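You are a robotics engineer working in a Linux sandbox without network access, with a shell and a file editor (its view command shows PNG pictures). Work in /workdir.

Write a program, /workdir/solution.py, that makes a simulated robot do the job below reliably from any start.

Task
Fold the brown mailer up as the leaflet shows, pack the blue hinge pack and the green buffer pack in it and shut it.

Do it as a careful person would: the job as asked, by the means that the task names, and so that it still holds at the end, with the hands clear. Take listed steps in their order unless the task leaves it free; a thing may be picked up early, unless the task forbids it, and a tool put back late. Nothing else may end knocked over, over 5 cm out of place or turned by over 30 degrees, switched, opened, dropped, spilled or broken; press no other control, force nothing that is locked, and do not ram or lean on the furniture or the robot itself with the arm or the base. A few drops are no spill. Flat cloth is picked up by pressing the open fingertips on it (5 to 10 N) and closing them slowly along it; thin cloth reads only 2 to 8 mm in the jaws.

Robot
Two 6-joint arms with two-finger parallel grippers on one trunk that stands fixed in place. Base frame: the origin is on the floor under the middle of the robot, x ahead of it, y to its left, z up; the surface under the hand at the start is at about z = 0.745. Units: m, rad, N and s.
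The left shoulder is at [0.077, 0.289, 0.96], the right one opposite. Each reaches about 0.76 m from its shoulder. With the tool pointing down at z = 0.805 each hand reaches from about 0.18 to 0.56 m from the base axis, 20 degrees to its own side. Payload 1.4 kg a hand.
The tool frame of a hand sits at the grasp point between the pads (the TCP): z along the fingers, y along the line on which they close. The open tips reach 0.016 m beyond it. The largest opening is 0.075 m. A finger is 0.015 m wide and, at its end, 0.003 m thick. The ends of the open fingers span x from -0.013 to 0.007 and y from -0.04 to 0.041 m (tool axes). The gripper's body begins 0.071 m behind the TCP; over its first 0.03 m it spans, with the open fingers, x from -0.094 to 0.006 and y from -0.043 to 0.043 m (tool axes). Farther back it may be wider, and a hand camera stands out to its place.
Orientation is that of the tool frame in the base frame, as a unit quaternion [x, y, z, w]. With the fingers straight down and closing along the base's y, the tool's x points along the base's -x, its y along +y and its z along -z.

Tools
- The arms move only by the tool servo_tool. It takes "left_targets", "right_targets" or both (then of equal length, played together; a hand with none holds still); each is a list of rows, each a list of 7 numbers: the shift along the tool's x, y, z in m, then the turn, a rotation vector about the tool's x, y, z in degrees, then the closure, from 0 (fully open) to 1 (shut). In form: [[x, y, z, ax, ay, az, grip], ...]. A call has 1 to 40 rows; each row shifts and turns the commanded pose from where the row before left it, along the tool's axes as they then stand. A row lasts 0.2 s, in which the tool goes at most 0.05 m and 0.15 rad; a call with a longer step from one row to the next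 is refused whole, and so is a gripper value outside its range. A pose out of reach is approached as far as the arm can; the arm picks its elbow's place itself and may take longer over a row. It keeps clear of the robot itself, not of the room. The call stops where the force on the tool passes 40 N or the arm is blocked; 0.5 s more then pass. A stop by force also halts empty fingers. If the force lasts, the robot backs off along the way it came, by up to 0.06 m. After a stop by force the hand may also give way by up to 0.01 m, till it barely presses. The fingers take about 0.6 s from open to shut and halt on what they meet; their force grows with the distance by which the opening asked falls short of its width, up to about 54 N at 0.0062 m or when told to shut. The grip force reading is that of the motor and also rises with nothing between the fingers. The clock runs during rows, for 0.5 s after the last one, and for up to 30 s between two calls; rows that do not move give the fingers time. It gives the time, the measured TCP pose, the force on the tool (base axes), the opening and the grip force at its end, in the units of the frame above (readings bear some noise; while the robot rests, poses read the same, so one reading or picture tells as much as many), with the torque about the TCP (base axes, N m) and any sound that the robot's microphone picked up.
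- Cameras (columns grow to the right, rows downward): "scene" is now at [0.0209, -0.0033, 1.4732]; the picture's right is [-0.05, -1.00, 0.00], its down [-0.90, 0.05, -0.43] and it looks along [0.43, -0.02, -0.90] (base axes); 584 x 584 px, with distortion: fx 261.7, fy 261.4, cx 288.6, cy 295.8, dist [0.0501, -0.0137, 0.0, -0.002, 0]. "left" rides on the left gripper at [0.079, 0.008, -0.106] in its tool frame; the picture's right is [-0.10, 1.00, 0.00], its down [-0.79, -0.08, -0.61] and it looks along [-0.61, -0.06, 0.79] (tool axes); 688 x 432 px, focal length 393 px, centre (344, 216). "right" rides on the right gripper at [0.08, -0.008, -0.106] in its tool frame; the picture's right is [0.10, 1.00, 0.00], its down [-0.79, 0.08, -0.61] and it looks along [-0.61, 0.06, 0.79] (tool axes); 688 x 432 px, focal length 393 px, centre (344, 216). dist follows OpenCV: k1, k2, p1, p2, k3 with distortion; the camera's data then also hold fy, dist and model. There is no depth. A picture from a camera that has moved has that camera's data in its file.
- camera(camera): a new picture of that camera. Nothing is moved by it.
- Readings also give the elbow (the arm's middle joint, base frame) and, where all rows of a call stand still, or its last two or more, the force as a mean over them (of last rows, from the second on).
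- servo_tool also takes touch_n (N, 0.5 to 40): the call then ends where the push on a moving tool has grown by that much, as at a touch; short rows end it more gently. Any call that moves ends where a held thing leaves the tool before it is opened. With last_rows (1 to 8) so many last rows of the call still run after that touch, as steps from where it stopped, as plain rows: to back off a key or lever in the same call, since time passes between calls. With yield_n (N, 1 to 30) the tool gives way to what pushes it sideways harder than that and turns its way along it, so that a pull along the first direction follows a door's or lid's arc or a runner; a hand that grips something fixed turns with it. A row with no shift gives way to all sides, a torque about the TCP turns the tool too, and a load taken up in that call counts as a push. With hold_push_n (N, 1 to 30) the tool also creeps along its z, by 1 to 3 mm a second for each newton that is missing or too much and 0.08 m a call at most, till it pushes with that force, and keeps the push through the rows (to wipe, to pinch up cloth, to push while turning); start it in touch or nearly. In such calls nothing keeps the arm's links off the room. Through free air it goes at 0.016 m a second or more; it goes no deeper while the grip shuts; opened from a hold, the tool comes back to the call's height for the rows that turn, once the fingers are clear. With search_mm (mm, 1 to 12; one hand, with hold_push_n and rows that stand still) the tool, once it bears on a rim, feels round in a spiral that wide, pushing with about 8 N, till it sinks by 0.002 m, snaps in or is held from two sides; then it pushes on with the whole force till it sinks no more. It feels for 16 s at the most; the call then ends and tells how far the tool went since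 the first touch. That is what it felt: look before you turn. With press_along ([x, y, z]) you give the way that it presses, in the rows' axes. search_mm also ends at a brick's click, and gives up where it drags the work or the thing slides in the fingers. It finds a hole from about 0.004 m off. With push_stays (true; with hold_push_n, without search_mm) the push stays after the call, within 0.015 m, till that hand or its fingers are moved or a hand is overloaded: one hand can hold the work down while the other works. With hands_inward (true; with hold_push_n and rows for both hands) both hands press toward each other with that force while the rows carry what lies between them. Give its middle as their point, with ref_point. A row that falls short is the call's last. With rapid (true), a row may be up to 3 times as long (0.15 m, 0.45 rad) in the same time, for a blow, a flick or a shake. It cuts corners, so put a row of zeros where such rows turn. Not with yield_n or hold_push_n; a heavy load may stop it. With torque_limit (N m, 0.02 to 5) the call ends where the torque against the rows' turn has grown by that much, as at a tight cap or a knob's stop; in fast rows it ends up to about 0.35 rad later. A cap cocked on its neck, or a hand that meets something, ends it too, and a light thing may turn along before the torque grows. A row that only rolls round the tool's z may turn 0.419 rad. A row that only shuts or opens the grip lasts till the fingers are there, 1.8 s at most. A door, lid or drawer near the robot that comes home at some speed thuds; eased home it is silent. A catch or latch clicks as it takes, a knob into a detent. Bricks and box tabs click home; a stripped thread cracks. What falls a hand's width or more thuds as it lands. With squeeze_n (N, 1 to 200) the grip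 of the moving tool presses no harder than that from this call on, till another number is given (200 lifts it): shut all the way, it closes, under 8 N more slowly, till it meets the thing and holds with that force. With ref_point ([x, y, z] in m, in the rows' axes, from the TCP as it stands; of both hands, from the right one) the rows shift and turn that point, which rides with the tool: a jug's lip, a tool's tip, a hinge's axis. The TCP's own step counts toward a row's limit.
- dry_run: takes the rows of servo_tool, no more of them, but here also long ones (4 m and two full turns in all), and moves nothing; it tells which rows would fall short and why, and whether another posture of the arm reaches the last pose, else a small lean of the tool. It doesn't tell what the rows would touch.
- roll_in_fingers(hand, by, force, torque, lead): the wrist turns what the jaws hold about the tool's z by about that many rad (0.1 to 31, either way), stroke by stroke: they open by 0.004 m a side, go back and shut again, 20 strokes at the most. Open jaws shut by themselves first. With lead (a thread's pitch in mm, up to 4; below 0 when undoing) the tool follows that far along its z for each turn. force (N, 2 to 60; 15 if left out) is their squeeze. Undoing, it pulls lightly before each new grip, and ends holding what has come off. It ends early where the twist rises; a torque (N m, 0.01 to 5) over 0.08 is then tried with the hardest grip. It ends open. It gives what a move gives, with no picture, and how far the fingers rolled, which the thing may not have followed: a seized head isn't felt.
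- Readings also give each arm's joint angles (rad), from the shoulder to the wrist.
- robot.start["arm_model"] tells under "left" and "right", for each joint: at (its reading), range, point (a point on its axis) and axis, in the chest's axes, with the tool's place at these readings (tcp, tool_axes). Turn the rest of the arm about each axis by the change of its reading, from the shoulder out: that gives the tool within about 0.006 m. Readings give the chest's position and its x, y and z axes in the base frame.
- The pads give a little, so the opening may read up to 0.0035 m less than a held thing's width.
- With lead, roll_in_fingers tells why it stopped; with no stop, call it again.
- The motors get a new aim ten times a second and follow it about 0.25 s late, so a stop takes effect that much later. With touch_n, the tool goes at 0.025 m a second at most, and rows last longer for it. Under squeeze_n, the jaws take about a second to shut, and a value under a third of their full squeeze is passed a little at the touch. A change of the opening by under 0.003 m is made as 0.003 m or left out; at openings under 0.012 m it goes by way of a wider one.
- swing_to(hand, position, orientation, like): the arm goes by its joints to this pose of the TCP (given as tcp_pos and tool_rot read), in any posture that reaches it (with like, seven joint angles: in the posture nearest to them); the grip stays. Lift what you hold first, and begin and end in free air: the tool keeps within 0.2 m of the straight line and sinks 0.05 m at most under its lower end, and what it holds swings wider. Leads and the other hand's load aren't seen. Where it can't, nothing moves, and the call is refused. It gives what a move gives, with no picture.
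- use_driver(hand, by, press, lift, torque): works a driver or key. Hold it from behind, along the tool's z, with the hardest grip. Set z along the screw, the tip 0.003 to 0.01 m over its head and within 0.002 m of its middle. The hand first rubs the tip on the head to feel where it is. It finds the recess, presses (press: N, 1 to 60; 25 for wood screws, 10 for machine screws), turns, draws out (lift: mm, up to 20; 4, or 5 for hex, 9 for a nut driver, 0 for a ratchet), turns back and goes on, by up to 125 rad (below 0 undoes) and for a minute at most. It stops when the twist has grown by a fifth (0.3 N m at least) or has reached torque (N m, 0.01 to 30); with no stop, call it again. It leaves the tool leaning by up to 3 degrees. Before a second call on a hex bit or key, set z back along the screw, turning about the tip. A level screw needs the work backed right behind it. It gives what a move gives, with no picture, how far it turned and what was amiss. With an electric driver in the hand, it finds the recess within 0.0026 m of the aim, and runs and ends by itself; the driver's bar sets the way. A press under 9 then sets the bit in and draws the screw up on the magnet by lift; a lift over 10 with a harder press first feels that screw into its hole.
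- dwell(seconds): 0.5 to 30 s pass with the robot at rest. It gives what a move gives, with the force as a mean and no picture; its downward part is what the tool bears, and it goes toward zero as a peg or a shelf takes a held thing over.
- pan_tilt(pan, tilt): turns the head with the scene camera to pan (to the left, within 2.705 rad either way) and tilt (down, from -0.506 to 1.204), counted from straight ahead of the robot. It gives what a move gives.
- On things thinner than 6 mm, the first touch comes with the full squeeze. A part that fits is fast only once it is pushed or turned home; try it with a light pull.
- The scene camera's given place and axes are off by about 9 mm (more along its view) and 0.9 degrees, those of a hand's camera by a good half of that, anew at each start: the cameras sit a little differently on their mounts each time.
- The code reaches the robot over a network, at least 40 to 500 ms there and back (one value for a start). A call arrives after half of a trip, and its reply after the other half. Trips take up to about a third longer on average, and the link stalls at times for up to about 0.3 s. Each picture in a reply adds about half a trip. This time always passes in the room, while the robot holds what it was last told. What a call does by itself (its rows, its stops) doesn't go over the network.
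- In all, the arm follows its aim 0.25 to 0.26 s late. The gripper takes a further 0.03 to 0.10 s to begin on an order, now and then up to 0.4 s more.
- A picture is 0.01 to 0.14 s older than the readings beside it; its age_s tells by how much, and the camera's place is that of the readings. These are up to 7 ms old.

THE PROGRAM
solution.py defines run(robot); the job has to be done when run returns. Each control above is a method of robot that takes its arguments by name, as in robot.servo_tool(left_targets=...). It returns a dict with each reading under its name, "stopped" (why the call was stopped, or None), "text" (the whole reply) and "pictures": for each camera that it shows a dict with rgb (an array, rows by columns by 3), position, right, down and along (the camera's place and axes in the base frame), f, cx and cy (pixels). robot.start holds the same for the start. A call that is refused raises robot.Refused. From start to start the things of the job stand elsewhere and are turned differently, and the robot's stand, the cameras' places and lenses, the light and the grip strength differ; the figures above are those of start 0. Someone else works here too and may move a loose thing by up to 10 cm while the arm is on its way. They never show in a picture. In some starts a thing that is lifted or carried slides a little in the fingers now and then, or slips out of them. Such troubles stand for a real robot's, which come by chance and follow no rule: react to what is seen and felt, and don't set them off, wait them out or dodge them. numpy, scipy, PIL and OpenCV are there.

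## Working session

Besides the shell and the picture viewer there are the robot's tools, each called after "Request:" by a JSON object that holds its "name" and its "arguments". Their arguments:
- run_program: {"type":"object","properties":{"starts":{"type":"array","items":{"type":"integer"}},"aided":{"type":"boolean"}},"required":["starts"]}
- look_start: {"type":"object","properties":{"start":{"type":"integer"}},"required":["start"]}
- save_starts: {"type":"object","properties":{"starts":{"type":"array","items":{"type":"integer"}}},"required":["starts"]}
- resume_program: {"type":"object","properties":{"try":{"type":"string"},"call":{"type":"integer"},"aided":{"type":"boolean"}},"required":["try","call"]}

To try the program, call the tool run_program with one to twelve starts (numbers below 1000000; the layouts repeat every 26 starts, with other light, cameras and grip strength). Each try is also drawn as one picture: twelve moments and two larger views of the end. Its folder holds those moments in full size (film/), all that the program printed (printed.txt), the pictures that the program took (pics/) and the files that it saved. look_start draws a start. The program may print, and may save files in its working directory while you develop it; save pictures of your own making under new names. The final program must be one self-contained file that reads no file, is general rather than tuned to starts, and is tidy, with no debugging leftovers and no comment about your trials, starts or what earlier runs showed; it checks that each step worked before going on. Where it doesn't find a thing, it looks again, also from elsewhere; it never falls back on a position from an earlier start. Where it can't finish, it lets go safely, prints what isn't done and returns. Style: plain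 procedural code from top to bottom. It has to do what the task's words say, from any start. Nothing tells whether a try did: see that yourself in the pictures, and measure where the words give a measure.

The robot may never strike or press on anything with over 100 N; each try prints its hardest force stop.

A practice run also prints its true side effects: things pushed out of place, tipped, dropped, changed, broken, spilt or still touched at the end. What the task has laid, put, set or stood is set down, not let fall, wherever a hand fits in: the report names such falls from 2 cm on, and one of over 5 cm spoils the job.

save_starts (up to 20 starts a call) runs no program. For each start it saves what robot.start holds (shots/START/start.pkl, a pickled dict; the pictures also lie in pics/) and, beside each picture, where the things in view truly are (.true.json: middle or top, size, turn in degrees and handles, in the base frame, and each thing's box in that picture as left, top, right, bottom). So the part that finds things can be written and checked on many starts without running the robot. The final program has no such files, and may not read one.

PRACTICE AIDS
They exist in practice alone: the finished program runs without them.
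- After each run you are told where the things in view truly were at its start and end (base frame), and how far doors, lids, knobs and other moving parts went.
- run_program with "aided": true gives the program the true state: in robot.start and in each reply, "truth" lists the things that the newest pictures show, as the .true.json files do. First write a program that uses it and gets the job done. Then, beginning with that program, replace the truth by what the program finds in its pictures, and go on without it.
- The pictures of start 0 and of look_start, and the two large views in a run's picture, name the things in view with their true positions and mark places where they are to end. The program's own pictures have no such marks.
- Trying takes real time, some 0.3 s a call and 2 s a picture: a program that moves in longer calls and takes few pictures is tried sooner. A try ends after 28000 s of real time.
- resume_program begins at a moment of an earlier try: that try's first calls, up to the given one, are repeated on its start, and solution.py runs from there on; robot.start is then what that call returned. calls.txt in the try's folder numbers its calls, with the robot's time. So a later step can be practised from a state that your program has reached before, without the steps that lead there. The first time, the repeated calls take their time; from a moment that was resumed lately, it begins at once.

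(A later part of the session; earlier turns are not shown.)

```bash
cd /workdir; ls; ls dev; wc -l dev/*.py solution.py
```

```text
dev
pics
runs
shots
solution.py
start0
br.py
build.py
cal.py
cal0.py
cal1.py
cal2.py
cal3.py
chk.py
e1.py
e10.py
e11.py
e12.py
e13.py
e14.py
e15.py
e16.py
e2.py
e3.py
e4.py
e5.py
e6.py
e7.py
e8.py
e9.py
fit0.py
hist.py
kin.py
l.sh
lib0.py
lib1.py
lib2.py
lid.py
logs.sh
mont.py
off.py
p1.py
plan.py
put.py
rect.py
reh.py
show.sh
st.py
vis.py
viz.py
    20 dev/br.py
    12 dev/build.py
    45 dev/cal.py
    29 dev/cal0.py
    35 dev/cal1.py
    26 dev/cal2.py
     8 dev/cal3.py
    52 dev/chk.py
    24 dev/e1.py
     4 dev/e10.py
     9 dev/e11.py
     6 dev/e12.py
     3 dev/e13.py
     4 dev/e14.py
     3 dev/e15.py
     8 dev/e16.py
    13 dev/e2.py
    13 dev/e3.py
    27 dev/e4.py
    29 dev/e5.py
    38 dev/e6.py
    21 dev/e7.py
    33 dev/e8.py
    28 dev/e9.py
    64 dev/fit0.py
     5 dev/hist.py
    33 dev/kin.py
    60 dev/lib0.py
   107 dev/lib1.py
   149 dev/lib2.py
    53 dev/lid.py
    23 dev/mont.py
    19 dev/off.py
    31 dev/p1.py
    41 dev/plan.py
     7 dev/put.py
    15 dev/rect.py
    22 dev/reh.py
   133 dev/st.py
   121 dev/vis.py
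    52 dev/viz.py
   512 solution.py
  1937 total
```

```bash
cd /workdir; cat dev/lib2.py; cat dev/cal.py
```

```text
import numpy as np, cv2, pickle
from types import SimpleNamespace
from scipy.spatial.transform import Rotation as Rot
np.set_printoptions(precision=1,suppress=True,linewidth=200)
QMID=np.array([0.7,0.9,1.5,0.8,1.5,0.3]); LAG=np.radians([0.36,0.75,0.48,0.35,0.37,0.33]); SAG=np.radians([0,0.1,0.03,0,0,0]); PLAY=np.radians([0.15,0,0,0,0,0])
KQ=np.array([80,80,80,10,10,10.])
HANDS=('left','right'); SIDE={'left':1,'right':-1}; OTHER={'left':'right','right':'left'}; IDX=[0,1,3,4,5,6]; TIP=0.016
S=SimpleNamespace()
def rotv(v): return cv2.Rodrigues(np.asarray(v,float))[0]
def logr(R): return Rot.from_matrix(R).as_rotvec()
def rx(a): return rotv([np.radians(a),0,0])
def ry(a): return rotv([0,np.radians(a),0])
def rz(a): return rotv([0,0,np.radians(a)])
def sin(a): return np.sin(np.radians(a))
def cos(a): return np.cos(np.radians(a))
def V(*a): return np.array(a,float)
DOWN=np.diag([-1.,1,-1])
def att(az,lean,turn=0):
    """Tool turned by `turn` about the vertical, then leant so that it points towards azimuth az."""
    return rz(az)@ry(-lean)@rz(turn-az)@DOWN
MIR=np.diag([1.,-1,1])
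def fk(h,q,pts=False):
    m=S.arm[h]; R=np.eye(3); t=S.chest.copy(); P=[];A=[]
    for a,p,d in zip(m.axis,m.point,q-m.at):
        P.append(R@p+t);A.append(R@a); r=rotv(a*d); t=R@(p-r@p)+t; R=R@r
    Rt=R@m.R; pos=R@m.tcp+t+TIP*Rt[:,2]; A=np.array(A)
    if pts: return np.array(P),A
    return pos,Rt,np.vstack([np.cross(A,pos-np.array(P)).T,A.T])
def ik(h,p,R,q,o=0):
    L=S.arm[h].lim+np.c_[o*np.ones(6)]; q=np.clip(q,L[:,0],L[:,1])
    for it in range(40):
        pp,RR,J=fk(h,q); e=np.r_[p-pp,0.04*logr(R@RR.T)]; J[3:]*=0.04
        for _ in range(3):
            d=np.linalg.solve(J.T@J+2e-5*np.eye(6),J.T@e); J[:,((q<=L[:,0])&(d<0))|((q>=L[:,1])&(d>0))]=0
        q=np.clip(q+d*min(1,0.2/(np.abs(d).max()+1e-12)),L[:,0],L[:,1])
        if np.abs(d).max()<1e-4: break
    return q,(np.linalg.norm(e[:3])*1e3,np.degrees(np.linalg.norm(e[3:]))/0.04)
def setup(robot,model,chest=(0,0,0.96)):
    S.robot=robot; S.chest=np.array(chest,float); S.arm={}
    for h in HANDS:
        m=model[h]; ax=np.array(m['axis'])[IDX]
        S.arm[h]=SimpleNamespace(axis=ax/np.linalg.norm(ax,axis=1)[:,None],point=np.array(m['point'])[IDX],at=np.array(m['at'])[IDX],
            tcp=np.array(m['tcp']),R=Rot.from_matrix(np.array(m['tool_axes']).T).as_matrix(),lim=np.array(m['range'])[IDX]+[0.03,-0.03],off=np.zeros(6),slope=np.zeros(6),way=np.zeros(6),dz=0)
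    S.org=np.zeros(3); S.Rb=np.eye(3); S.shots=[]; S.verbose=True; S.hist=[]; S.ang={}
def joints(h): return np.array(S.r[h+'_joint angles'])[IDX]
def sync(h):
    a=S.arm[h]; a.q=joints(h); a.qc=a.q.copy(); a.cmd=fk(h,a.q)[:2]; a.way*=0; a.aim=where(h); a.F=np.zeros(3)
def init(robot,model=None):
    setup(robot,model or robot.start['arm_model']); S.r=robot.start
    for h in HANDS: sync(h); S.arm[h].grip=float(np.clip(1-S.r[h+'_opening']/0.075,0,1))
def tip_of(h,q):
    a=S.arm[h]; p,R,_=fk(h,q+a.off+a.slope*(q-QMID)); return S.Rb.T@(p-S.org)*1e3-[0,0,a.dz],S.Rb.T@R
def where(h): return tip_of(h,joints(h)-PLAY*S.arm[h].way)
def rebase():
    for h in HANDS: S.arm[h].aim=tip_of(h,S.arm[h].q)
def solve(h,p,R,q):
    a=S.arm[h]
    o=a.off+a.slope*(q-QMID); q,e=ik(h,S.org+S.Rb@(p+[0,0,a.dz])*1e-3,S.Rb@R,q+o,o); return q-a.off-a.slope*(q-o-QMID),e
def W(p=None,R=None,g=None,F=(0,0,0)): return (p,R,g,np.array(F,float))
def M(h,w):
    """A waypoint written for the left hand, mirrored for the right."""
    if h=='left': return w
    if isinstance(w,list): return [M(h,x) for x in w]
    p,R,g,F=w
    return (None if p is None else MIR@np.array(p,float),None if R is None else MIR@R@MIR,g,MIR@F)
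def go(h,way,**kw): return move(**{h:M(h,way)},**kw)
def move(v=22,w=5,tag='',**kw):
    way={h:kw.pop(h) for h in HANDS if h in kw}
    way={h:(x if isinstance(x,list) else [x]) for h,x in way.items()}
    rows={h:[] for h in way}
    for k in range(max(len(x) for x in way.values())):
        tg={}
        for h in way:
            a=S.arm[h]; t=way[h][min(k,len(way[h])-1)]
            tg[h]=(a.aim[0] if t[0] is None else np.array(t[0],float),a.aim[1] if t[1] is None else t[1],a.grip if t[2] is None else t[2],t[3])
        n=max(1,*[int(np.ceil(max(np.linalg.norm(tg[h][0]-S.arm[h].aim[0])/v,np.linalg.norm(tg[h][3]-S.arm[h].F)/(v*0.6 if v>25 else 4),np.degrees(np.linalg.norm(logr(S.arm[h].aim[1].T@tg[h][1])))/w))) for h in way])
        for h in way:
            a=S.arm[h]; p0,R0=a.aim; dr=logr(R0.T@tg[h][1])
            for i in range(1,n+1):
                p=p0+(tg[h][0]-p0)*i/n; F=a.F+(tg[h][3]-a.F)*i/n; g=a.grip+(tg[h][2]-a.grip)*i/n
                a.q,e=solve(h,p,R0@rotv(dr*i/n),a.q)
                if (e[0]>2 or e[1]>2) and i==n: print('  IK short',tag,h,k,p,np.array(e),np.degrees(a.q))
                qc=a.q+fk(h,a.q)[2][:3].T@(S.Rb@F)/KQ
                a.way=np.clip(a.way+(qc-a.qc)/np.radians(0.15),-1,1); a.qc=qc
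                p,R,_=fk(h,qc+LAG*a.way-SAG); cp,cR=a.cmd
                rows[h].append([float(x) for x in np.r_[cR.T@(p-TIP*R[:,2]-cp+TIP*cR[:,2]),np.degrees(logr(cR.T@R)),np.clip(g,0,1)]]); a.cmd=(p,R)
            a.aim=tg[h][:2]; a.grip=tg[h][2]; a.F=tg[h][3]
    N=len(next(iter(rows.values())))
    for i in range(0,N,40):
        S.r=S.robot.servo_tool(**{h+'_targets':rows[h][i:i+40] for h in rows},**kw)
        noise()
        if S.r['stopped']:
            print('  STOP',S.r['stopped'])
            for h in way: sync(h)
            break
    record(tag)
    if S.verbose or tag:
        for h in way:
            p,R=where(h); a=S.arm[h]
            print('#%d %s t=%.0f %s at'%(len(S.hist)-1,tag,S.r['time_s'],h[0]),p,'err',p-a.aim[0],'%.1f'%np.degrees(np.linalg.norm(logr(R@a.aim[1].T))),'F',S.r[h+'_ft_force'],'op %.1f'%(S.r[h+'_opening']*1e3))
        state()
    return S.r
def dwell(s):
    S.r=S.robot.dwell(seconds=s); noise(); record('dwell')
# ---- development aids
def noise():
    extra=[l for l in S.r['text'].split('\n') if l and not l.startswith(('time_s','left_','right_','left joints','right joints','chest','head pan','stopped'))]
    if extra: print('  TEXT',extra)
def record(tag):
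    T=truth() if 'truth' in S.r else {}
    for n in T:
        if 'now' in T[n]: S.ang[ABBR.get(n,n)]=T[n]['now']
    S.seen=[ABBR.get(n,n) for n in T]
    if 'brown mailer' in T:
        S.box=S.raw=(np.array(T['brown mailer']['centre']),T['brown mailer']['yaw']+90,T['brown mailer']['tilt'])
        if hasattr(S,'true0'): b=S.blank; S.box=(S.raw[0]-S.true0[0]+V(b['x'],b['y'],b['z'])/1e3,S.raw[1]-S.true0[1]+b['yaw'],S.raw[2])
    S.hist.append(dict(tag=tag,t=S.r['time_s'],arm={h:pickle.dumps(vars(S.arm[h])) for h in HANDS},extra=pickle.dumps({k:getattr(S,k) for k in ('blank','scene','true0','box','raw','m') if hasattr(S,k)}),aim={h:S.arm[h].aim[0] for h in HANDS},F={h:S.r[h+'_ft_force'] for h in HANDS},ang=dict(S.ang),box=getattr(S,'box',None),org=S.org.copy(),Rb=S.Rb.copy(),hand={h:(where(h),S.r[h+'_opening']*1e3,fk(h,joints(h)+S.arm[h].off,True)) for h in HANDS}))
def shot(cam,tag=''):
    r=S.robot.camera(camera=cam); p=dict(r['pictures'][cam]); p['cam']=cam; p['tag']=tag
    p['read']={k:v for k,v in S.r.items() if k not in('pictures','text','truth','arm_model')}
    p['truth']=r.get('truth'); S.shots.append(p)
    if 'truth' in r: S.r['truth']=r['truth']
    record('shot'); p['hist']=S.hist[-1]
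    return p
def save(): pickle.dump(dict(shots=S.shots,start=dict(S.robot.start),hist=S.hist),open('shots.pkl','wb'))
def truth(r=None):
    t=(r or S.r)['truth']
    return {x['name'].replace('brown mailer ',''):x for x in (t['things'] if isinstance(t,dict) else t)}
ABBR={'front wall':'F','back wall':'B','lid':'Lid','tuck flap':'Tuck','left front ear':'lfe','right front ear':'rfe','left back ear':'lbe','right back ear':'rbe','left outer wall':'lO','left wall top':'lT','left inner wall':'lI','right outer wall':'rO','right wall top':'rT','right inner wall':'rI','left lid wing':'lW','right lid wing':'rW'}
def state():
    if not hasattr(S,'box'): return
    s='box %s yaw %.1f tilt %s '%(S.Rb.T@(S.box[0]-S.org)*1e3,S.box[1]-np.degrees(logr(S.Rb)[2]),S.box[2])
    print('     >>',s+' '.join('%s%s=%.0f'%(n,'' if n in S.seen else '?',a) for n,a in sorted(S.ang.items()) if abs(a)>0.7))
def locate():
    S.org=np.r_[S.box[0][:2],S.org[2]]; S.Rb=rz(S.box[1]); rebase()
def cal2():
    S.arm['left'].off=np.radians([-0.1, -0.32, 0.73, -0.54, 0.84, 3.7]); S.arm['left'].slope=np.radians([-0.16, -0.53, -0.61, -0.84, -0.1, -0.03])
    S.arm['right'].off=np.radians([0.8, -2.13, 2.9, -3.06, 0.67, 1.95]); S.arm['right'].slope=np.radians([0.76, -0.48, -1.38, -1.31, -0.11, -0.1]); S.arm['right'].dz=3
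    S.org=np.array([0.375,-0.025,0.745]); rebase()
_log=open('log.txt','w')
def print(*a):
    _log.write(' '.join(str(x) for x in a)+'\n'); _log.flush()
def resume(robot):
    init(robot,MODEL); H=pickle.loads(RESUME); assert abs(H['t']-robot.start['time_s'])<0.5,(H['t'],robot.start['time_s'])
    for h in HANDS: vars(S.arm[h]).update(pickle.loads(H['arm'][h]))
    vars(S).update(pickle.loads(H['extra'])); S.org,S.Rb,S.ang=H['org'],H['Rb'],H['ang']; S.verbose=False; record('resume'); state()
def run(robot):
    try: main(robot)
    finally: save()
LOOKS=[((320,110,170),(0,0,0)),((350,50,100),(0,0,-30)),((340,130,130),(-90,30,0)),((370,170,160),(0,0,-90)),((430,130,120),(-90,15,-100)),((320,100,100),(-90,15,-70)),
       ((360,20,150),(-60,25,-20)),((420,170,90),(-90,45,-30)),((380,200,120),(0,25,-60)),((340,70,140),(0,10,20))]
def park(h): return W(S.Rb.T@(V(0.29,SIDE[h]*0.40,0.93)-S.org)*1e3,S.Rb.T@DOWN,0)
def look(cam):
    p=shot(cam); v=view_of(p); v.cam=cam
    if cam in HANDS:
        a=S.arm[cam]; v.q=joints(cam)-PLAY*a.way
        if not hasattr(a,'mount'):
            R=Rot.from_quat(S.r[cam+'_tool_rot']).as_matrix(); a.mount=(R.T@(v.pos-np.array(S.r[cam+'_tcp_pos'])*1e3)-[0,0,TIP*1e3],R.T@v.R); a.par=np.zeros(18)
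        v.pos,v.R=camera_of(cam,v.q,a.par,a.mount)
    elif hasattr(S,'scene'): v.pos,v.R=S.scene
    return v
def calibrate():
    move(left=park('left'),right=park('right'))
    scene=look('scene'); score,x,y,yaw=coarse(scene,dict(x=380,y=20,z=TABLE,yaw=0),160,9)
    box=S.seen0=dict(x=x,y=y,z=TABLE,yaw=0); print('coarse',score,x,y,yaw)
    S.org=V(x,y,TABLE)/1e3; rebase(); shots=[]; tips={}; est=np.zeros(40)
    for h in HANDS:
        own=[]; a=S.arm[h]
        for p,(az,lean,turn) in LOOKS:
            go(h,W(V(*p)-[x,0,0],att(az,lean,turn),0)); v=look(h); own.append(v)
            v.pos=rz(-est[39])@(v.pos-S.org*1e3-est[36:39])+S.org*1e3; v.R=rz(-est[39])@v.R; p0=v.pos.copy()
            ok=measure(v,box)
            if S.verbose or not ok: print(h,p,ok,getattr(v,'n',0),getattr(v,'of',0),v.pos-p0)
            if ok:
                shots.append(v)
                if len(own) in (1,3): est=adjust(shots,tips,est); a.par=est[18*HANDS.index(h):][:18]
        tips[h]=(v,fingertips(own),S.r[h+'_opening']*1e3); move(**{h:park(h)})
    est=adjust(shots,tips,est)
    for i,h in enumerate(HANDS):
        a=S.arm[h]; a.par=est[18*i:18*i+18]; a.off=np.radians(a.par[:6]); a.slope=np.radians(a.par[6:12]); print(h,a.par)
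    S.org=S.org+est[36:39]/1e3; S.Rb=rz(est[39]); rebase(); S.blank=dict(x=S.org[0]*1e3,y=S.org[1]*1e3,z=S.org[2]*1e3,yaw=est[39])
    print('blank',S.org*1e3,est[39].round(2),'true',S.box if hasattr(S,'box') else '','rms %.2f'%S.res[:-8].std(),'tips',S.res[-8:],len(shots))
    ok=measure(scene,S.blank); S.scene=(scene.pos,scene.R); print('scene',ok,scene.n,scene.of)
def key(): return '%.2f'%S.robot.start['pictures']['scene']['f']
def calibrated(name=None):
    name=name or key()
    if name in CACHE:
        c=pickle.loads(CACHE[name])
        for h in HANDS: a=S.arm[h]; a.par,a.mount=c[h]; a.off=np.radians(a.par[:6]); a.slope=np.radians(a.par[6:12])
        S.blank,S.scene,S.true0=c['blank'],c['scene'],c['true0']; S.org=V(S.blank['x'],S.blank['y'],S.blank['z'])/1e3; S.Rb=rz(S.blank['yaw']); rebase()
    else:
        S.verbose=False; calibrate(); S.true0=S.raw
        pickle.dump(dict({h:(S.arm[h].par,S.arm[h].mount) for h in HANDS},blank=S.blank,scene=S.scene,true0=S.true0,key=name),open('cal.pkl','wb'))
    S.verbose=False; record('cal')
```

```bash
cd /workdir; cat dev/st.py
```

```text
def wh(h): p=where(h)[0]; return p*[1,SIDE[h],1]
def whR(h): R=where(h)[1]; return R if h=='left' else MIR@R@MIR
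def reach(h,way,**kw): go(h,way,**kw)
def stow(h):
    move(**{h:park(h)}); a=S.arm[h]; p,R=where(h); p0,R0=tip_of(h,a.q); e=np.linalg.norm(p-p0),np.degrees(np.linalg.norm(logr(R@R0.T)))
    if e[0]>3 or e[1]>1:
        print('  RESYNC',h,np.array(e)); a.q=joints(h); a.cmd=fk(h,a.q+LAG*a.way-SAG)[:2]; a.aim=where(h); move(**{h:park(h)})
def hold(h,x,y,R=att(-90,30),F=14,g=1):
    reach(h,[W((x,y,130),R,g),W((x,y,14))]); go(h,[W((x,y,3)),W((x,y,3),F=(0,0,-F))],v=4)
def unhold(h):
    p=wh(h); go(h,[W(p),W(p+[0,10,130])]); stow(h)
def slot(sx,th,al,be,r,s,g=None,F=(0,0,0)):
    rho=V(sx*cos(th),0,sin(th)); u=V(0,1,0)*cos(al)+V(-sx*sin(th),0,cos(th))*sin(al); z=-(u*cos(be)+rho*sin(be)); x=u*sin(be)-rho*cos(be)
    return W(V(sx*66.5,105,1.5)+rho*r+u*s,np.column_stack([x,np.cross(z,x),z]),g,F)
def flick(h,edge,az,r,turn=0,lean=20,over=25,rise=45):
    """edge: a point on the free edge; az: the way to the hinge. Returns P(d,z), the waypoint position for the working finger d mm in from the edge."""
    R=att(az,lean,turn); d=V(cos(az),sin(az),0); f=R[:,1]*37.5*np.sign(R[:,1]@d); P=lambda s,z:V(*edge,z)+d*s+f
    reach(h,[W(P(-4,max(50,wh(h)[2]-40)),R,0),W(P(-4,12))]); go(h,[W(P(-4,1)),W(P(-4,1),F=(0,0,-2.5))],v=4)
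    z0=(wh(h)-f)[2]
    go(h,[W(P(-2,z0),F=(0,0,-2)),W(P(over,z0),F=(0,0,-1.5))],v=4); dwell(1)
    go(h,W(P(r-(r-over)*cos(rise),z0+r*sin(rise))),v=100,rapid=True); dwell(0.5)
    print('flick',h,edge,'z0 %.1f'%z0,'err',(where(h)[0]-S.arm[h].aim[0])); state()
    return P,z0
def two(way,**kw): return move(left=way,right=M('right',way),**kw)
def shift(dx,dy=0,yaw=0): S.org=S.org+S.Rb@V(dx,dy,0)/1e3; S.Rb=S.Rb@rz(yaw); rebase()
def carried(w,k,dx,yaw): return W(rz(k*yaw)@w[0]+[k*dx,0,0],rz(k*yaw)@w[1])
LOW=np.array([(96,y,z) for y in (-20,20) for z in (-116,-146)]+[(x,y,-83) for x in (6,-94) for y in (-45,45)])
def ear_pose(th,al,dx=0,gap=10):
    p,R,_,_=slot(1,th,al,20,45,38); return W(p+[dx,0,max(0,gap-(LOW@R.T+p)[:,2].min())],R)
def back_wall(h,top=148):
    o=OTHER[h]; n=h[0]+'be'; hold(o,20,30)
    for k in range(5):
        locate(); P,z0=flick(h,(95,165),-90,60)
        if S.ang[n]>25: break
        go(h,[W(P(-15,45)),W(P(-15,70))])
    go(h,[W(P(60-50*cos(a)+(3 if a>50 else 0),2+50*sin(a))) for a in (50,65,80)]); dwell(1)
    go(h,[W(P(60-50*cos(a),2+50*sin(a))) for a in (60,45)]+[W(P(-10,50)),W(P(-15,80))],tag='ear free'); unhold(o)
    al=35; dx=320-S.org[0]*1e3
    if dx<-20:
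        go(h,[slot(1,0,al,0,42,85,0.62),slot(1,0,al,0,42,38)]); go(h,W(g=1),tag='pinch')
        go(h,W(S.arm[h].aim[0]*[1,SIDE[h],1]+[dx,0,0]),v=12,tag='drag'); go(h,W(g=0.62)); shift(dx); state(); locate()
    else: go(h,slot(1,0,al,20,45,85,0.62))
    go(h,slot(1,0,al,20,45,38),tag='in'); go(h,W(g=1),tag='pinch'); dx=420-S.org[0]*1e3
    go(h,[ear_pose(*t) for t in ((20,33,0),(45,25,0,20),(70,15,0,25),(90,5,dx/3,25),(110,0,dx*2/3,20),(130,-8,dx,22),(top,-18,dx,22))],v=10,w=4,tag='top'); shift(dx)
    dwell(28); state()
    go(h,[ear_pose(130,-8,0,22),ear_pose(110,0,0,20),ear_pose(90,5,0,20),ear_pose(75,12,0,15),ear_pose(58,20,0,10)],v=10,w=4,tag='tilted')
def wall(th,be,r,y,g=None,F=(0,0,0),d=(0,0,0)):
    p,R,g,F=slot(-1,th,0,be,r,y-105,g,F); return W(p+d,R,g,F)
def front_wall(h):
    o=OTHER[h]; shot('scene'); locate(); el=47; y=-30; r=34
    reach(h,[wall(el,90,r,y,0,d=(-45,0,110)),wall(el,90,r,y,d=(-45,0,12))]); go(h,wall(el,90,r,y,d=(0,0,8)),v=8,tag='around')
    go(h,W(g=1),tag='closed'); shot('scene')
    go(o,ear_pose(74,16,0,6),v=10,w=3,tag='lowered')
    p,Ro=S.arm[o].aim; go(o,W(g=0.7)); move(**{o:W(p-Ro[:,2]*70+[0,0,10])},tag='out'); stow(o)
    r=30; dx=408-S.org[0]*1e3; yaw=-np.degrees(logr(S.Rb)[2]); go(h,[carried(wall(a,90,r,y,d=(0,0,2)),k,dx,yaw*SIDE[h]) for a,k in ((60,0),(75,.3),(90,.7),(105,1))],v=10,w=4,tag='top'); shift(dx,0,yaw)
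    go(h,[wall(a,90,r,y) for a in (85,58)],v=10,w=4,tag='back'); go(h,W(g=0.7)); go(h,wall(58,90,120,y)); state()
def press_front(h,top=146):
    o=OTHER[h]; hold(o,0,205,F=22); R=att(0,20,-90); y=-40
    P=lambda a,r=50,F=0:W(V(-66.5-r*cos(a)-4.5*sin(a),y,1.5+r*sin(a)-4.5*cos(a)),R,1,V(sin(a),0,cos(a))*F)
    reach(h,[W((-135,y,100),R,1),W((-130,y,45))]); go(h,[P(a,F=a/45) for a in (30,45,60,80,100,120,135,top)],v=10,tag='pressed'); dwell(10); state()
    go(h,[P(130),P(110,55),P(80,60),W((-100,y,120))]); stow(h); unhold(o); shot('scene'); state()
def ear_push(sx,th,al,s=45,r=14,d=4.5):
    p=slot(sx,th,al,0,r,s)[0]; out=V(0,1,0)*sin(al)-V(-sx*sin(th),0,cos(th))*cos(al); k=np.interp(al,(50,110),(0,1))
    return W(p+d*out,att(-85+10*k,50,-20-25*k) if sx<0 else att(-90+30*k,50,45*k),1)
def ear(h,sx,top=135,wait=3):
    th=S.ang['B' if sx>0 else 'F']; n=h[0]+('be' if sx>0 else 'fe')
    p,R,_,_=ear_push(sx,th,-20,56,18); reach(h,[W(p+[0,70,90],R,1),W(p+[0,35,10]),W(p)])
    go(h,[ear_push(sx,th,a,s,r) for a,s,r in ((0,50,16),(20,47,14),(40,45,14),(60,45,14),(80,45,14),(100,45,14),(120,45,16),(top,45,18))],v=12,tag='ear'); dwell(wait)
    go(h,[ear_push(sx,th,a,45,r) for a,r in ((120,16),(95,14),(65,14))]+[W(ear_push(sx,th,65)[0]+[0,50,40])],v=15)
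    go(h,W(wh(h)+[0,20,60]),tag='free')
def ears(h):
    o=OTHER[h]; brace(o); ear(h,-1); ear(h,1); stow(h); unhold(o); shot('scene'); state()
def along(y,z,lean,gap,pitch=28,x=-14): return W(V(x,y,z),rx(-lean)@att(0,pitch),max(0,1-gap/75))
def jaws(inner,outer,**kw):
    """The pose that has the two fingertips at these (y, z)."""
    a,b=V(*inner),V(*outer); d=b-a
    return along(*(a+b)/2,-np.degrees(np.arctan2(d[1],d[0])),np.linalg.norm(d),**kw)
def trail(y,z,lean,gap=75,**kw): return along(y-gap/2*cos(lean),z+gap/2*sin(lean),lean,gap,**kw)
def lead(y,z,lean,gap=75,**kw): return along(y+gap/2*cos(lean),z-gap/2*sin(lean),lean,gap,**kw)
def clamp(h):
    R=att(-90,50,90); reach(h,[W((0,200,170),att(-90,20,45),0),W((0,92,100),R)]); go(h,[W((0,92,76)),W((0,92,73),F=(0,0,-5))],v=4,tag='on ears')
    go(h,[W((0,92,72),F=(0,0,-12)),W((0,92,68),g=0.68,F=(0,0,-20))],v=0.7,tag='clamped')
def unclamp(h):
    p=wh(h); go(h,[W(p),W(p+[0,10,40]),W((0,200,170),att(-90,20,45))]); stow(h)
def on_chain(O,d,s=37): return 108+68*cos(O)+s*cos(O+d)+3*sin(O+d),1.5+68*sin(O)+s*sin(O+d)-3*cos(O+d)
def roll_up(h):
    go(h,[lead(270,50,52,0),lead(262,18,52,0),lead(235,25,54,0),lead(*on_chain(20,15),56,0)],tag='under')
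    go(h,[lead(*on_chain(40,20),58,20),lead(*on_chain(60,22),60,45),lead(*on_chain(80,25),62,62),jaws((86,99),(116,45)),jaws((71,83),(111,42))],v=10,w=4,tag='up')
def tip_on(f,s): return 101-s*cos(f)-1.5*sin(f),69.5-s*sin(f)+1.5*cos(f)
def down(w,f): return w[:3]+(V(0,0,-f),)
def crease_top(h):
    go(h,jaws((67,72),(111,39)),v=10,w=4,tag='level'); go(h,[jaws((66,62),(111,36)),jaws((68,52),(111,32))],v=10,w=4,tag='roll'); dwell(10); state()
def roll_down(h):
    go(h,[jaws(tip_on(32,50),(111,25)),jaws(tip_on(45,56),(111,18)),jaws(tip_on(60,56),(111,15)),jaws(tip_on(72,56),(111,14))],v=8,w=3,tag='roll')
    for w in [jaws(tip_on(80,56),(109.5,12)),along(103,14,0,10)]: go(h,w,v=8,w=3,tag='roll')
    go(h,W(g=1),tag='pinch'); go(h,along(104.5,14,-6,0),v=4,w=2,tag='upright'); dwell(5)
    go(h,W(g=0.6),tag='open'); go(h,W(wh(h)+[-10,0,100]))
def seat(h):
    go(h,[W((0,103,130),att(0,22,-90),1),W((0,103,85))]); go(h,[W((0,103,73)),W((0,103,72),F=(0,0,-22))],v=4,tag='seat'); dwell(2); go(h,[W((0,103,72)),W((0,103,130))],tag='up')
def brace(h): hold(h,0,42,att(-90,30,-90),g=0.3)
def grip_wall(h):
    reach(h,[along(104.5,130,0,30),along(104.5,45,0,30)]); go(h,W(g=1),tag='wall'); go(h,down(along(104.5,45,0,0),14),v=4,tag='held')
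def free_wall(h):
    p=wh(h); go(h,W(p)); go(h,W(g=0.6)); go(h,W(p+[-20,0,100])); stow(h)
def flick2(h,edge,r,top=75):
    """Catches a flat flap's free edge on a fingertip and bends the flap up, so that it stays off the table."""
    R=att(-90,20); P=lambda s,z:V(*edge,z)-V(0,s,0)+R[:,1]*-15
    reach(h,[W(P(-4,max(50,wh(h)[2]-40)),R,0.6),W(P(-4,12))]); go(h,[W(P(-4,1)),W(P(-4,1),F=(0,0,-2.5))],v=4)
    z0=wh(h)[2]-P(0,0)[2]
    go(h,[W(P(-2,z0),F=(0,0,-2)),W(P(25,z0),F=(0,0,-1.5))],v=4); dwell(1)
    go(h,W(P(r-(r-25)*cos(45),z0+r*sin(45))),v=100,rapid=True); dwell(0.5)
    print('flick',h,edge,'z0 %.1f'%z0,'err',(where(h)[0]-S.arm[h].aim[0])); state()
    go(h,[W(P(r-(r-12)*cos(a),2+(r-11)*sin(a))) for a in (55,65,top)],v=10,tag='bent'); dwell(2)
    go(h,[W(P(r-(r-10)*cos(a),2+(r-10)*sin(a))) for a in (60,45)]+[W(P(-15,55)),W(P(-25,70))],tag='free')
def strip(O,d,s=42,gap=0): return along(108+68*cos(O)+s*cos(O+d),1.5+68*sin(O)+s*sin(O+d),90-O-d,gap,pitch=25)
def lift_chain(h):
    for k in range(5):
        flick2(h,(0,248),72)
        go(h,[trail(275,50,45,60,pitch=25),trail(266,4,55,60,pitch=25),trail(222,4,55,60,pitch=25)],v=12,tag='scoop'); go(h,W(g=1),tag='pinch')
        if S.r[h+'_opening']>0.001: break
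        go(h,[W(g=0.3),trail(275,50,45,60,pitch=25)])
    go(h,[strip(*t) for t in ((15,28),(30,20),(45,15),(60,12),(80,10))],v=12,w=4,tag='raised'); dwell(5)
    go(h,[strip(*t) for t in ((60,12),(40,12))],v=12,w=4,tag='lowered'); go(h,W(g=0.6))
    go(h,[strip(40,10,95,30),lead(270,90,48,0)],tag='clear')
def ear_again(h,sx,top=158,wait=8):
    R=att(-90,30,-95) if sx<0 else att(-42,40,-90); P=lambda al:W(ear_push(sx,88,al,46,40)[0],R,1)
    reach(h,[W(P(35)[0]+[0,20,70],R,1),P(35)]); go(h,[P(a) for a in (55,75,95,115,135,top)],v=12,tag='ear'); dwell(wait)
    go(h,[P(a) for a in (140,120,100,75)]+[W(P(70)[0]+[0,20,70])],v=15,tag='free')
def see(): shot('scene'); locate(); state()
def first_side(h):
    o=OTHER[h]; brace(o); lift_chain(h); roll_up(h); unhold(o); state(); clamp(o); crease_top(h); unclamp(o); roll_down(h); stow(h); see(); seat(h); stow(h); see()
def second_side(h):
    o=OTHER[h]; grip_wall(o); ear_again(h,-1); ear_again(h,1); lift_chain(h); roll_up(h); crease_top(h); roll_down(h); stow(h); free_wall(o); see(); seat(h); stow(h); see()
```

```bash
cd /workdir; cat dev/lid.py; cat dev/e16.py; cat dev/build.py; cat dev/l.sh
```

```text
def lid_frame(L): return ry(-L),V(66.5,0,70)
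def on_lid(L,p,R,g=None,F=(0,0,0)):
    """p and R are given with the lid upright, p from the middle of its hinge."""
    Q,o=lid_frame(L); return W(o+Q@V(*p),Q@R,g,Q@V(*F))
def tuck_pose(K,g=None,y=62,r=32,L=0,lean=75):
    Q=ry(-K); return on_lid(L,V(0,y,128)+Q@V(0,0,r),Q@att(-90,lean,-90),g)
def wing_pose(w,g=None,r=32,s=78,lean=62): return on_lid(0,V(-r*sin(w),97+r*cos(w),s),att(w-90,lean,w-90),g)
def wing_push(w,L=0,r=34,s=92,gap=40,F=0):
    p,R,g,_=on_lid(L,V(-r*sin(w)+2*cos(w)+gap/2,97+r*cos(w)+2*sin(w),s),att(-90,60,-90),1-gap/75); return W(p,R,g,(0,0,-F))
def straddle(L,K,d=32,e=32,y=0,slack=0):
    """One fingertip d mm down the tuck flap, the other e mm back on the lid."""
    Q,o=lid_frame(L); a=o+Q@(V(0,0,128)+ry(-K)@V(1.5,0,d)); b=o+Q@V(1.5+slack,0,128-e); u=b-a
    return W((a+b)/2+[0,y,0],att(0,np.degrees(np.arctan2(u[2],u[0])),-90),1-np.linalg.norm(u)/75)
def centre(h,x=420,y=0):
    grip_wall(h); w=along(104.5,45,0,0); go(h,w,v=4)
    S.org=V(x/1e3,y/1e3,S.org[2]); S.Rb=np.eye(3); rebase(); go(h,w,v=12,w=3,tag='centred'); free_wall(h); shot('scene'); locate()
def pack(h,name,y,width):
    shot('scene'); T=truth()[name]; c=S.Rb.T@(V(*T['centre'])-S.org)*1e3; az=(T['yaw']-np.degrees(logr(S.Rb)[2]))%180-90; R=att(az,28,az); c[2]=0
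    move(**{h:[W(c+[0,0,110],R,0),W(c+[0,0,35])]}); move(**{h:W(c+[0,0,7])},v=10,tag='at pack'); move(**{h:W(g=1)},squeeze_n=12,tag='grip')
    R=att(0,28); move(**{h:[W(c+[0,0,100]),W((4,y,100),R),W((4,y,30))]},tag='over'); move(**{h:W((4,y,9))},v=5,tag='set')
    move(**{h:W(g=1-(width+9)/75)},squeeze_n=200); move(**{h:W((-15,y,130))}); stow(h)
    shot('scene'); T=truth().get(name); print(name,T and (S.Rb.T@(V(*T['centre'])-S.org)*1e3,T['yaw'],T['tilt']))
def fold_tuck(h,top=118):
    o=OTHER[h]; steady(o); reach(h,[tuck_pose(0,0.4,y=170),tuck_pose(0)]); go(h,W(g=1),tag='tuck')
    go(h,[tuck_pose(k,L=-k/7) for k in (20,40,60,80,100,top)],v=12,tag='folded'); dwell(10)
    go(h,[tuck_pose(k,L=l) for k,l in ((100,-10),(80,-4),(65,3))],v=12); go(h,W(g=0.5)); go(h,tuck_pose(65,y=170),tag='free'); stow(h); unsteady(o); see()
def fold_wings(top=95):
    two([wing_pose(0,0.4,r=110),wing_pose(0)]); two(W(g=1),tag='wings')
    two([wing_pose(w) for w in (20,40,60,80,top)],v=12,tag='folded'); dwell(10)
    two([wing_pose(w) for w in (75,55)],v=12); two(W(g=0.6)); two(wing_pose(50,r=105),tag='free')
def enter_wings(top=64):
    p,R,g,_=wing_push(20); two([W(p+[-20,70,10],R,g),W(p+[0,40,0]),W(p+[0,5,0])])
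    two([wing_push(w) for w in (40,60,80,100,120)],v=10,tag='pushed'); two(wing_push(120,gap=35))
    two([wing_push(116,L,gap=35,F=L/20) for L in (15,30,45,top)],v=10,w=4,tag='entered'); dwell(15); shot('scene'); state()
    two(wing_push(80,top,gap=46),v=10,tag='eased'); two(W(wing_push(80,top)[0]+[0,80,20]),tag='free'); stow('left'); stow('right'); see()
def enter_tuck(h):
    y=22; st=lambda L,K,F=0:push(straddle(L,K,d=36,y=y),(F,0,-F/3))
    p,R,g,_=on_tuck(20,60,18,58,y); reach(h,[W(p+[-20,60,30],att(0,30,-90),g),W(p+[0,0,12],R)]); go(h,[on_tuck(L,62,a,58,y) for L,a in ((30,15),(42,10),(52,8))],v=8,tag='on')
    for w in (st(54,82,1.5),st(54,100,3),st(55,120,4.5)): go(h,w,v=6,w=4,tag='bent')
    for w in (st(62,118,4.5),st(69,114,4)): go(h,w,v=6,w=3,tag='in')
    go(h,straddle(69,70,y=y),v=6,tag='eased'); go(h,W(wh(h)+[-20,0,50]),tag='free')
def press_lid(h):
    go(h,[W((-45,25,160),att(0,20,-90),1),W((-45,25,125))]); go(h,[W((-50,25,73)),W((-50,25,71),F=(0,0,-12))],v=5,tag='pressed'); dwell(20)
    go(h,[W((-50,25,72)),W((-50,25,160))],tag='up'); stow(h)
def steady(h):
    w=lambda z:along(105.5,z,35,0,pitch=20,x=-25); reach(h,[along(150,140,35,0,pitch=20,x=-25),w(85)]); go(h,[w(73),down(w(72),22)],v=4,tag='steady')
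def unsteady(h):
    p=wh(h); go(h,[W(p),W(p+[0,50,60])]); stow(h)
def push(w,F): return w[:3]+(V(*F),)
def on_tuck(L,K,pitch,gap,y,d=36):
    Q,o=lid_frame(L); R=att(0,pitch,-90); return W(o+Q@(V(0,0,128)+ry(-K)@V(1.5,0,d))+R[:,1]*gap/2+[0,y,0],R,1-gap/75)
def shut():
    fold_tuck('left'); fold_wings(); enter_wings(); steady('right'); enter_tuck('left'); press_lid('left'); unsteady('right'); see()
def main(robot):
    init(robot); calibrated(); move(left=park('left'),right=park('right'))
    h='left' if S.org[1]<0 else 'right'; o=OTHER[h]
    back_wall(h); front_wall(o); stow(o); see(); press_front(o)
    locate(); ears('left'); locate(); ears('right'); locate()
    h='left' if S.org[1]<0 else 'right'; o=OTHER[h]
    first_side(h); second_side(o); centre(h)
    pack('left','blue hinge pack',36,55); locate(); pack('right','green buffer pack',-38,50); locate(); shut()
import sys,glob,pickle
C={}
for f in sorted(glob.glob('/workdir/runs/*/cal.pkl')):
    b=open(f,'rb').read(); C[pickle.loads(b)['key']]=b; C[f.split('/')[-2].split('_')[1]]=b
RES=None
for a in [a for a in sys.argv if a[0]=='@']:
    sys.argv.remove(a); n,i=a[1:].split('#'); d=glob.glob('/workdir/runs/%s_*'%n)[0]; H=pickle.load(open(d+'/shots.pkl','rb'))['hist'][int(i)]; RES=pickle.dumps(H)
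    L=[l.split() for l in open(d+'/calls.txt') if l[0].isdigit()]; c=min(L,key=lambda l:abs(float(l[1])-H['t'])+(l[3]=='camera')*0.04); print('resume',d.split('/')[-1],'call',c,H['t'],H['tag'])
src=''.join(open('/workdir/dev/%s.py'%n).read() for n in ['lib2','vis','cal']+sys.argv[1:])
am=pickle.load(open('/workdir/shots/0/start.pkl','rb'))['arm_model']
open('/workdir/solution.py','w').write(src+'CACHE=%r\nMODEL=pickle.loads(%r)\nRESUME=%r\n'%(C,pickle.dumps(am),RES))
compile(src,'s','exec')
#!/bin/bash
# compact log: each move line joined with its state line
n=$(ls -d /workdir/runs/* | tail -1 | sed 's/.*runs.\([0-9]*\)_.*/\1/')
for d in /workdir/runs/${R:-$n}_*; do echo "== $d"; python3 - $d/log.txt "$@" <<'P'
import sys,re
L=open(sys.argv[1]).read().split('\n'); out=[]; last={}
for l in L:
    if l.startswith('     >>'):
        head,_,_=l.partition(' tilt '); m=re.match(r'.*box (\[.*\]) yaw (\S+) tilt (\S+) ?(.*)',l)
        cur=dict(x.replace('?','').split('=') for x in m[4].split()); cur['box']=' '.join('%.0f'%float(x) for x in m[1][1:-1].split()+[m[2],m[3]])
        ch=' '.join('%s=%s'%(k,cur.get(k,'0')) for k in sorted(set(cur)|set(last)) if cur.get(k,'0')!=last.get(k,'0') and (k=='box' or abs(float(cur.get(k,0))-float(last.get(k,0)))>1.5))
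        for k in set(cur)|set(last):
            if k=='box' or abs(float(cur.get(k,0))-float(last.get(k,0)))>1.5: last[k]=cur.get(k,'0')
        if ch and out: out[-1]+=' | '+ch
    elif l:
        l=re.sub(r'-?\d+\.\d*',lambda m:'%.0f'%float(m[0]),l) if l.startswith('#') else l
        out.append(re.sub(r'\s+',' ',l).replace('[ ','[').replace(' ]',']').replace(',','').replace('-0 ','0 '))
pat=sys.argv[2] if len(sys.argv)>2 else ''
i=next((i for i,l in enumerate(out) if re.search(pat,l)),0)
print('\n'.join(l[:230] for l in out[i:]))
P
done
```

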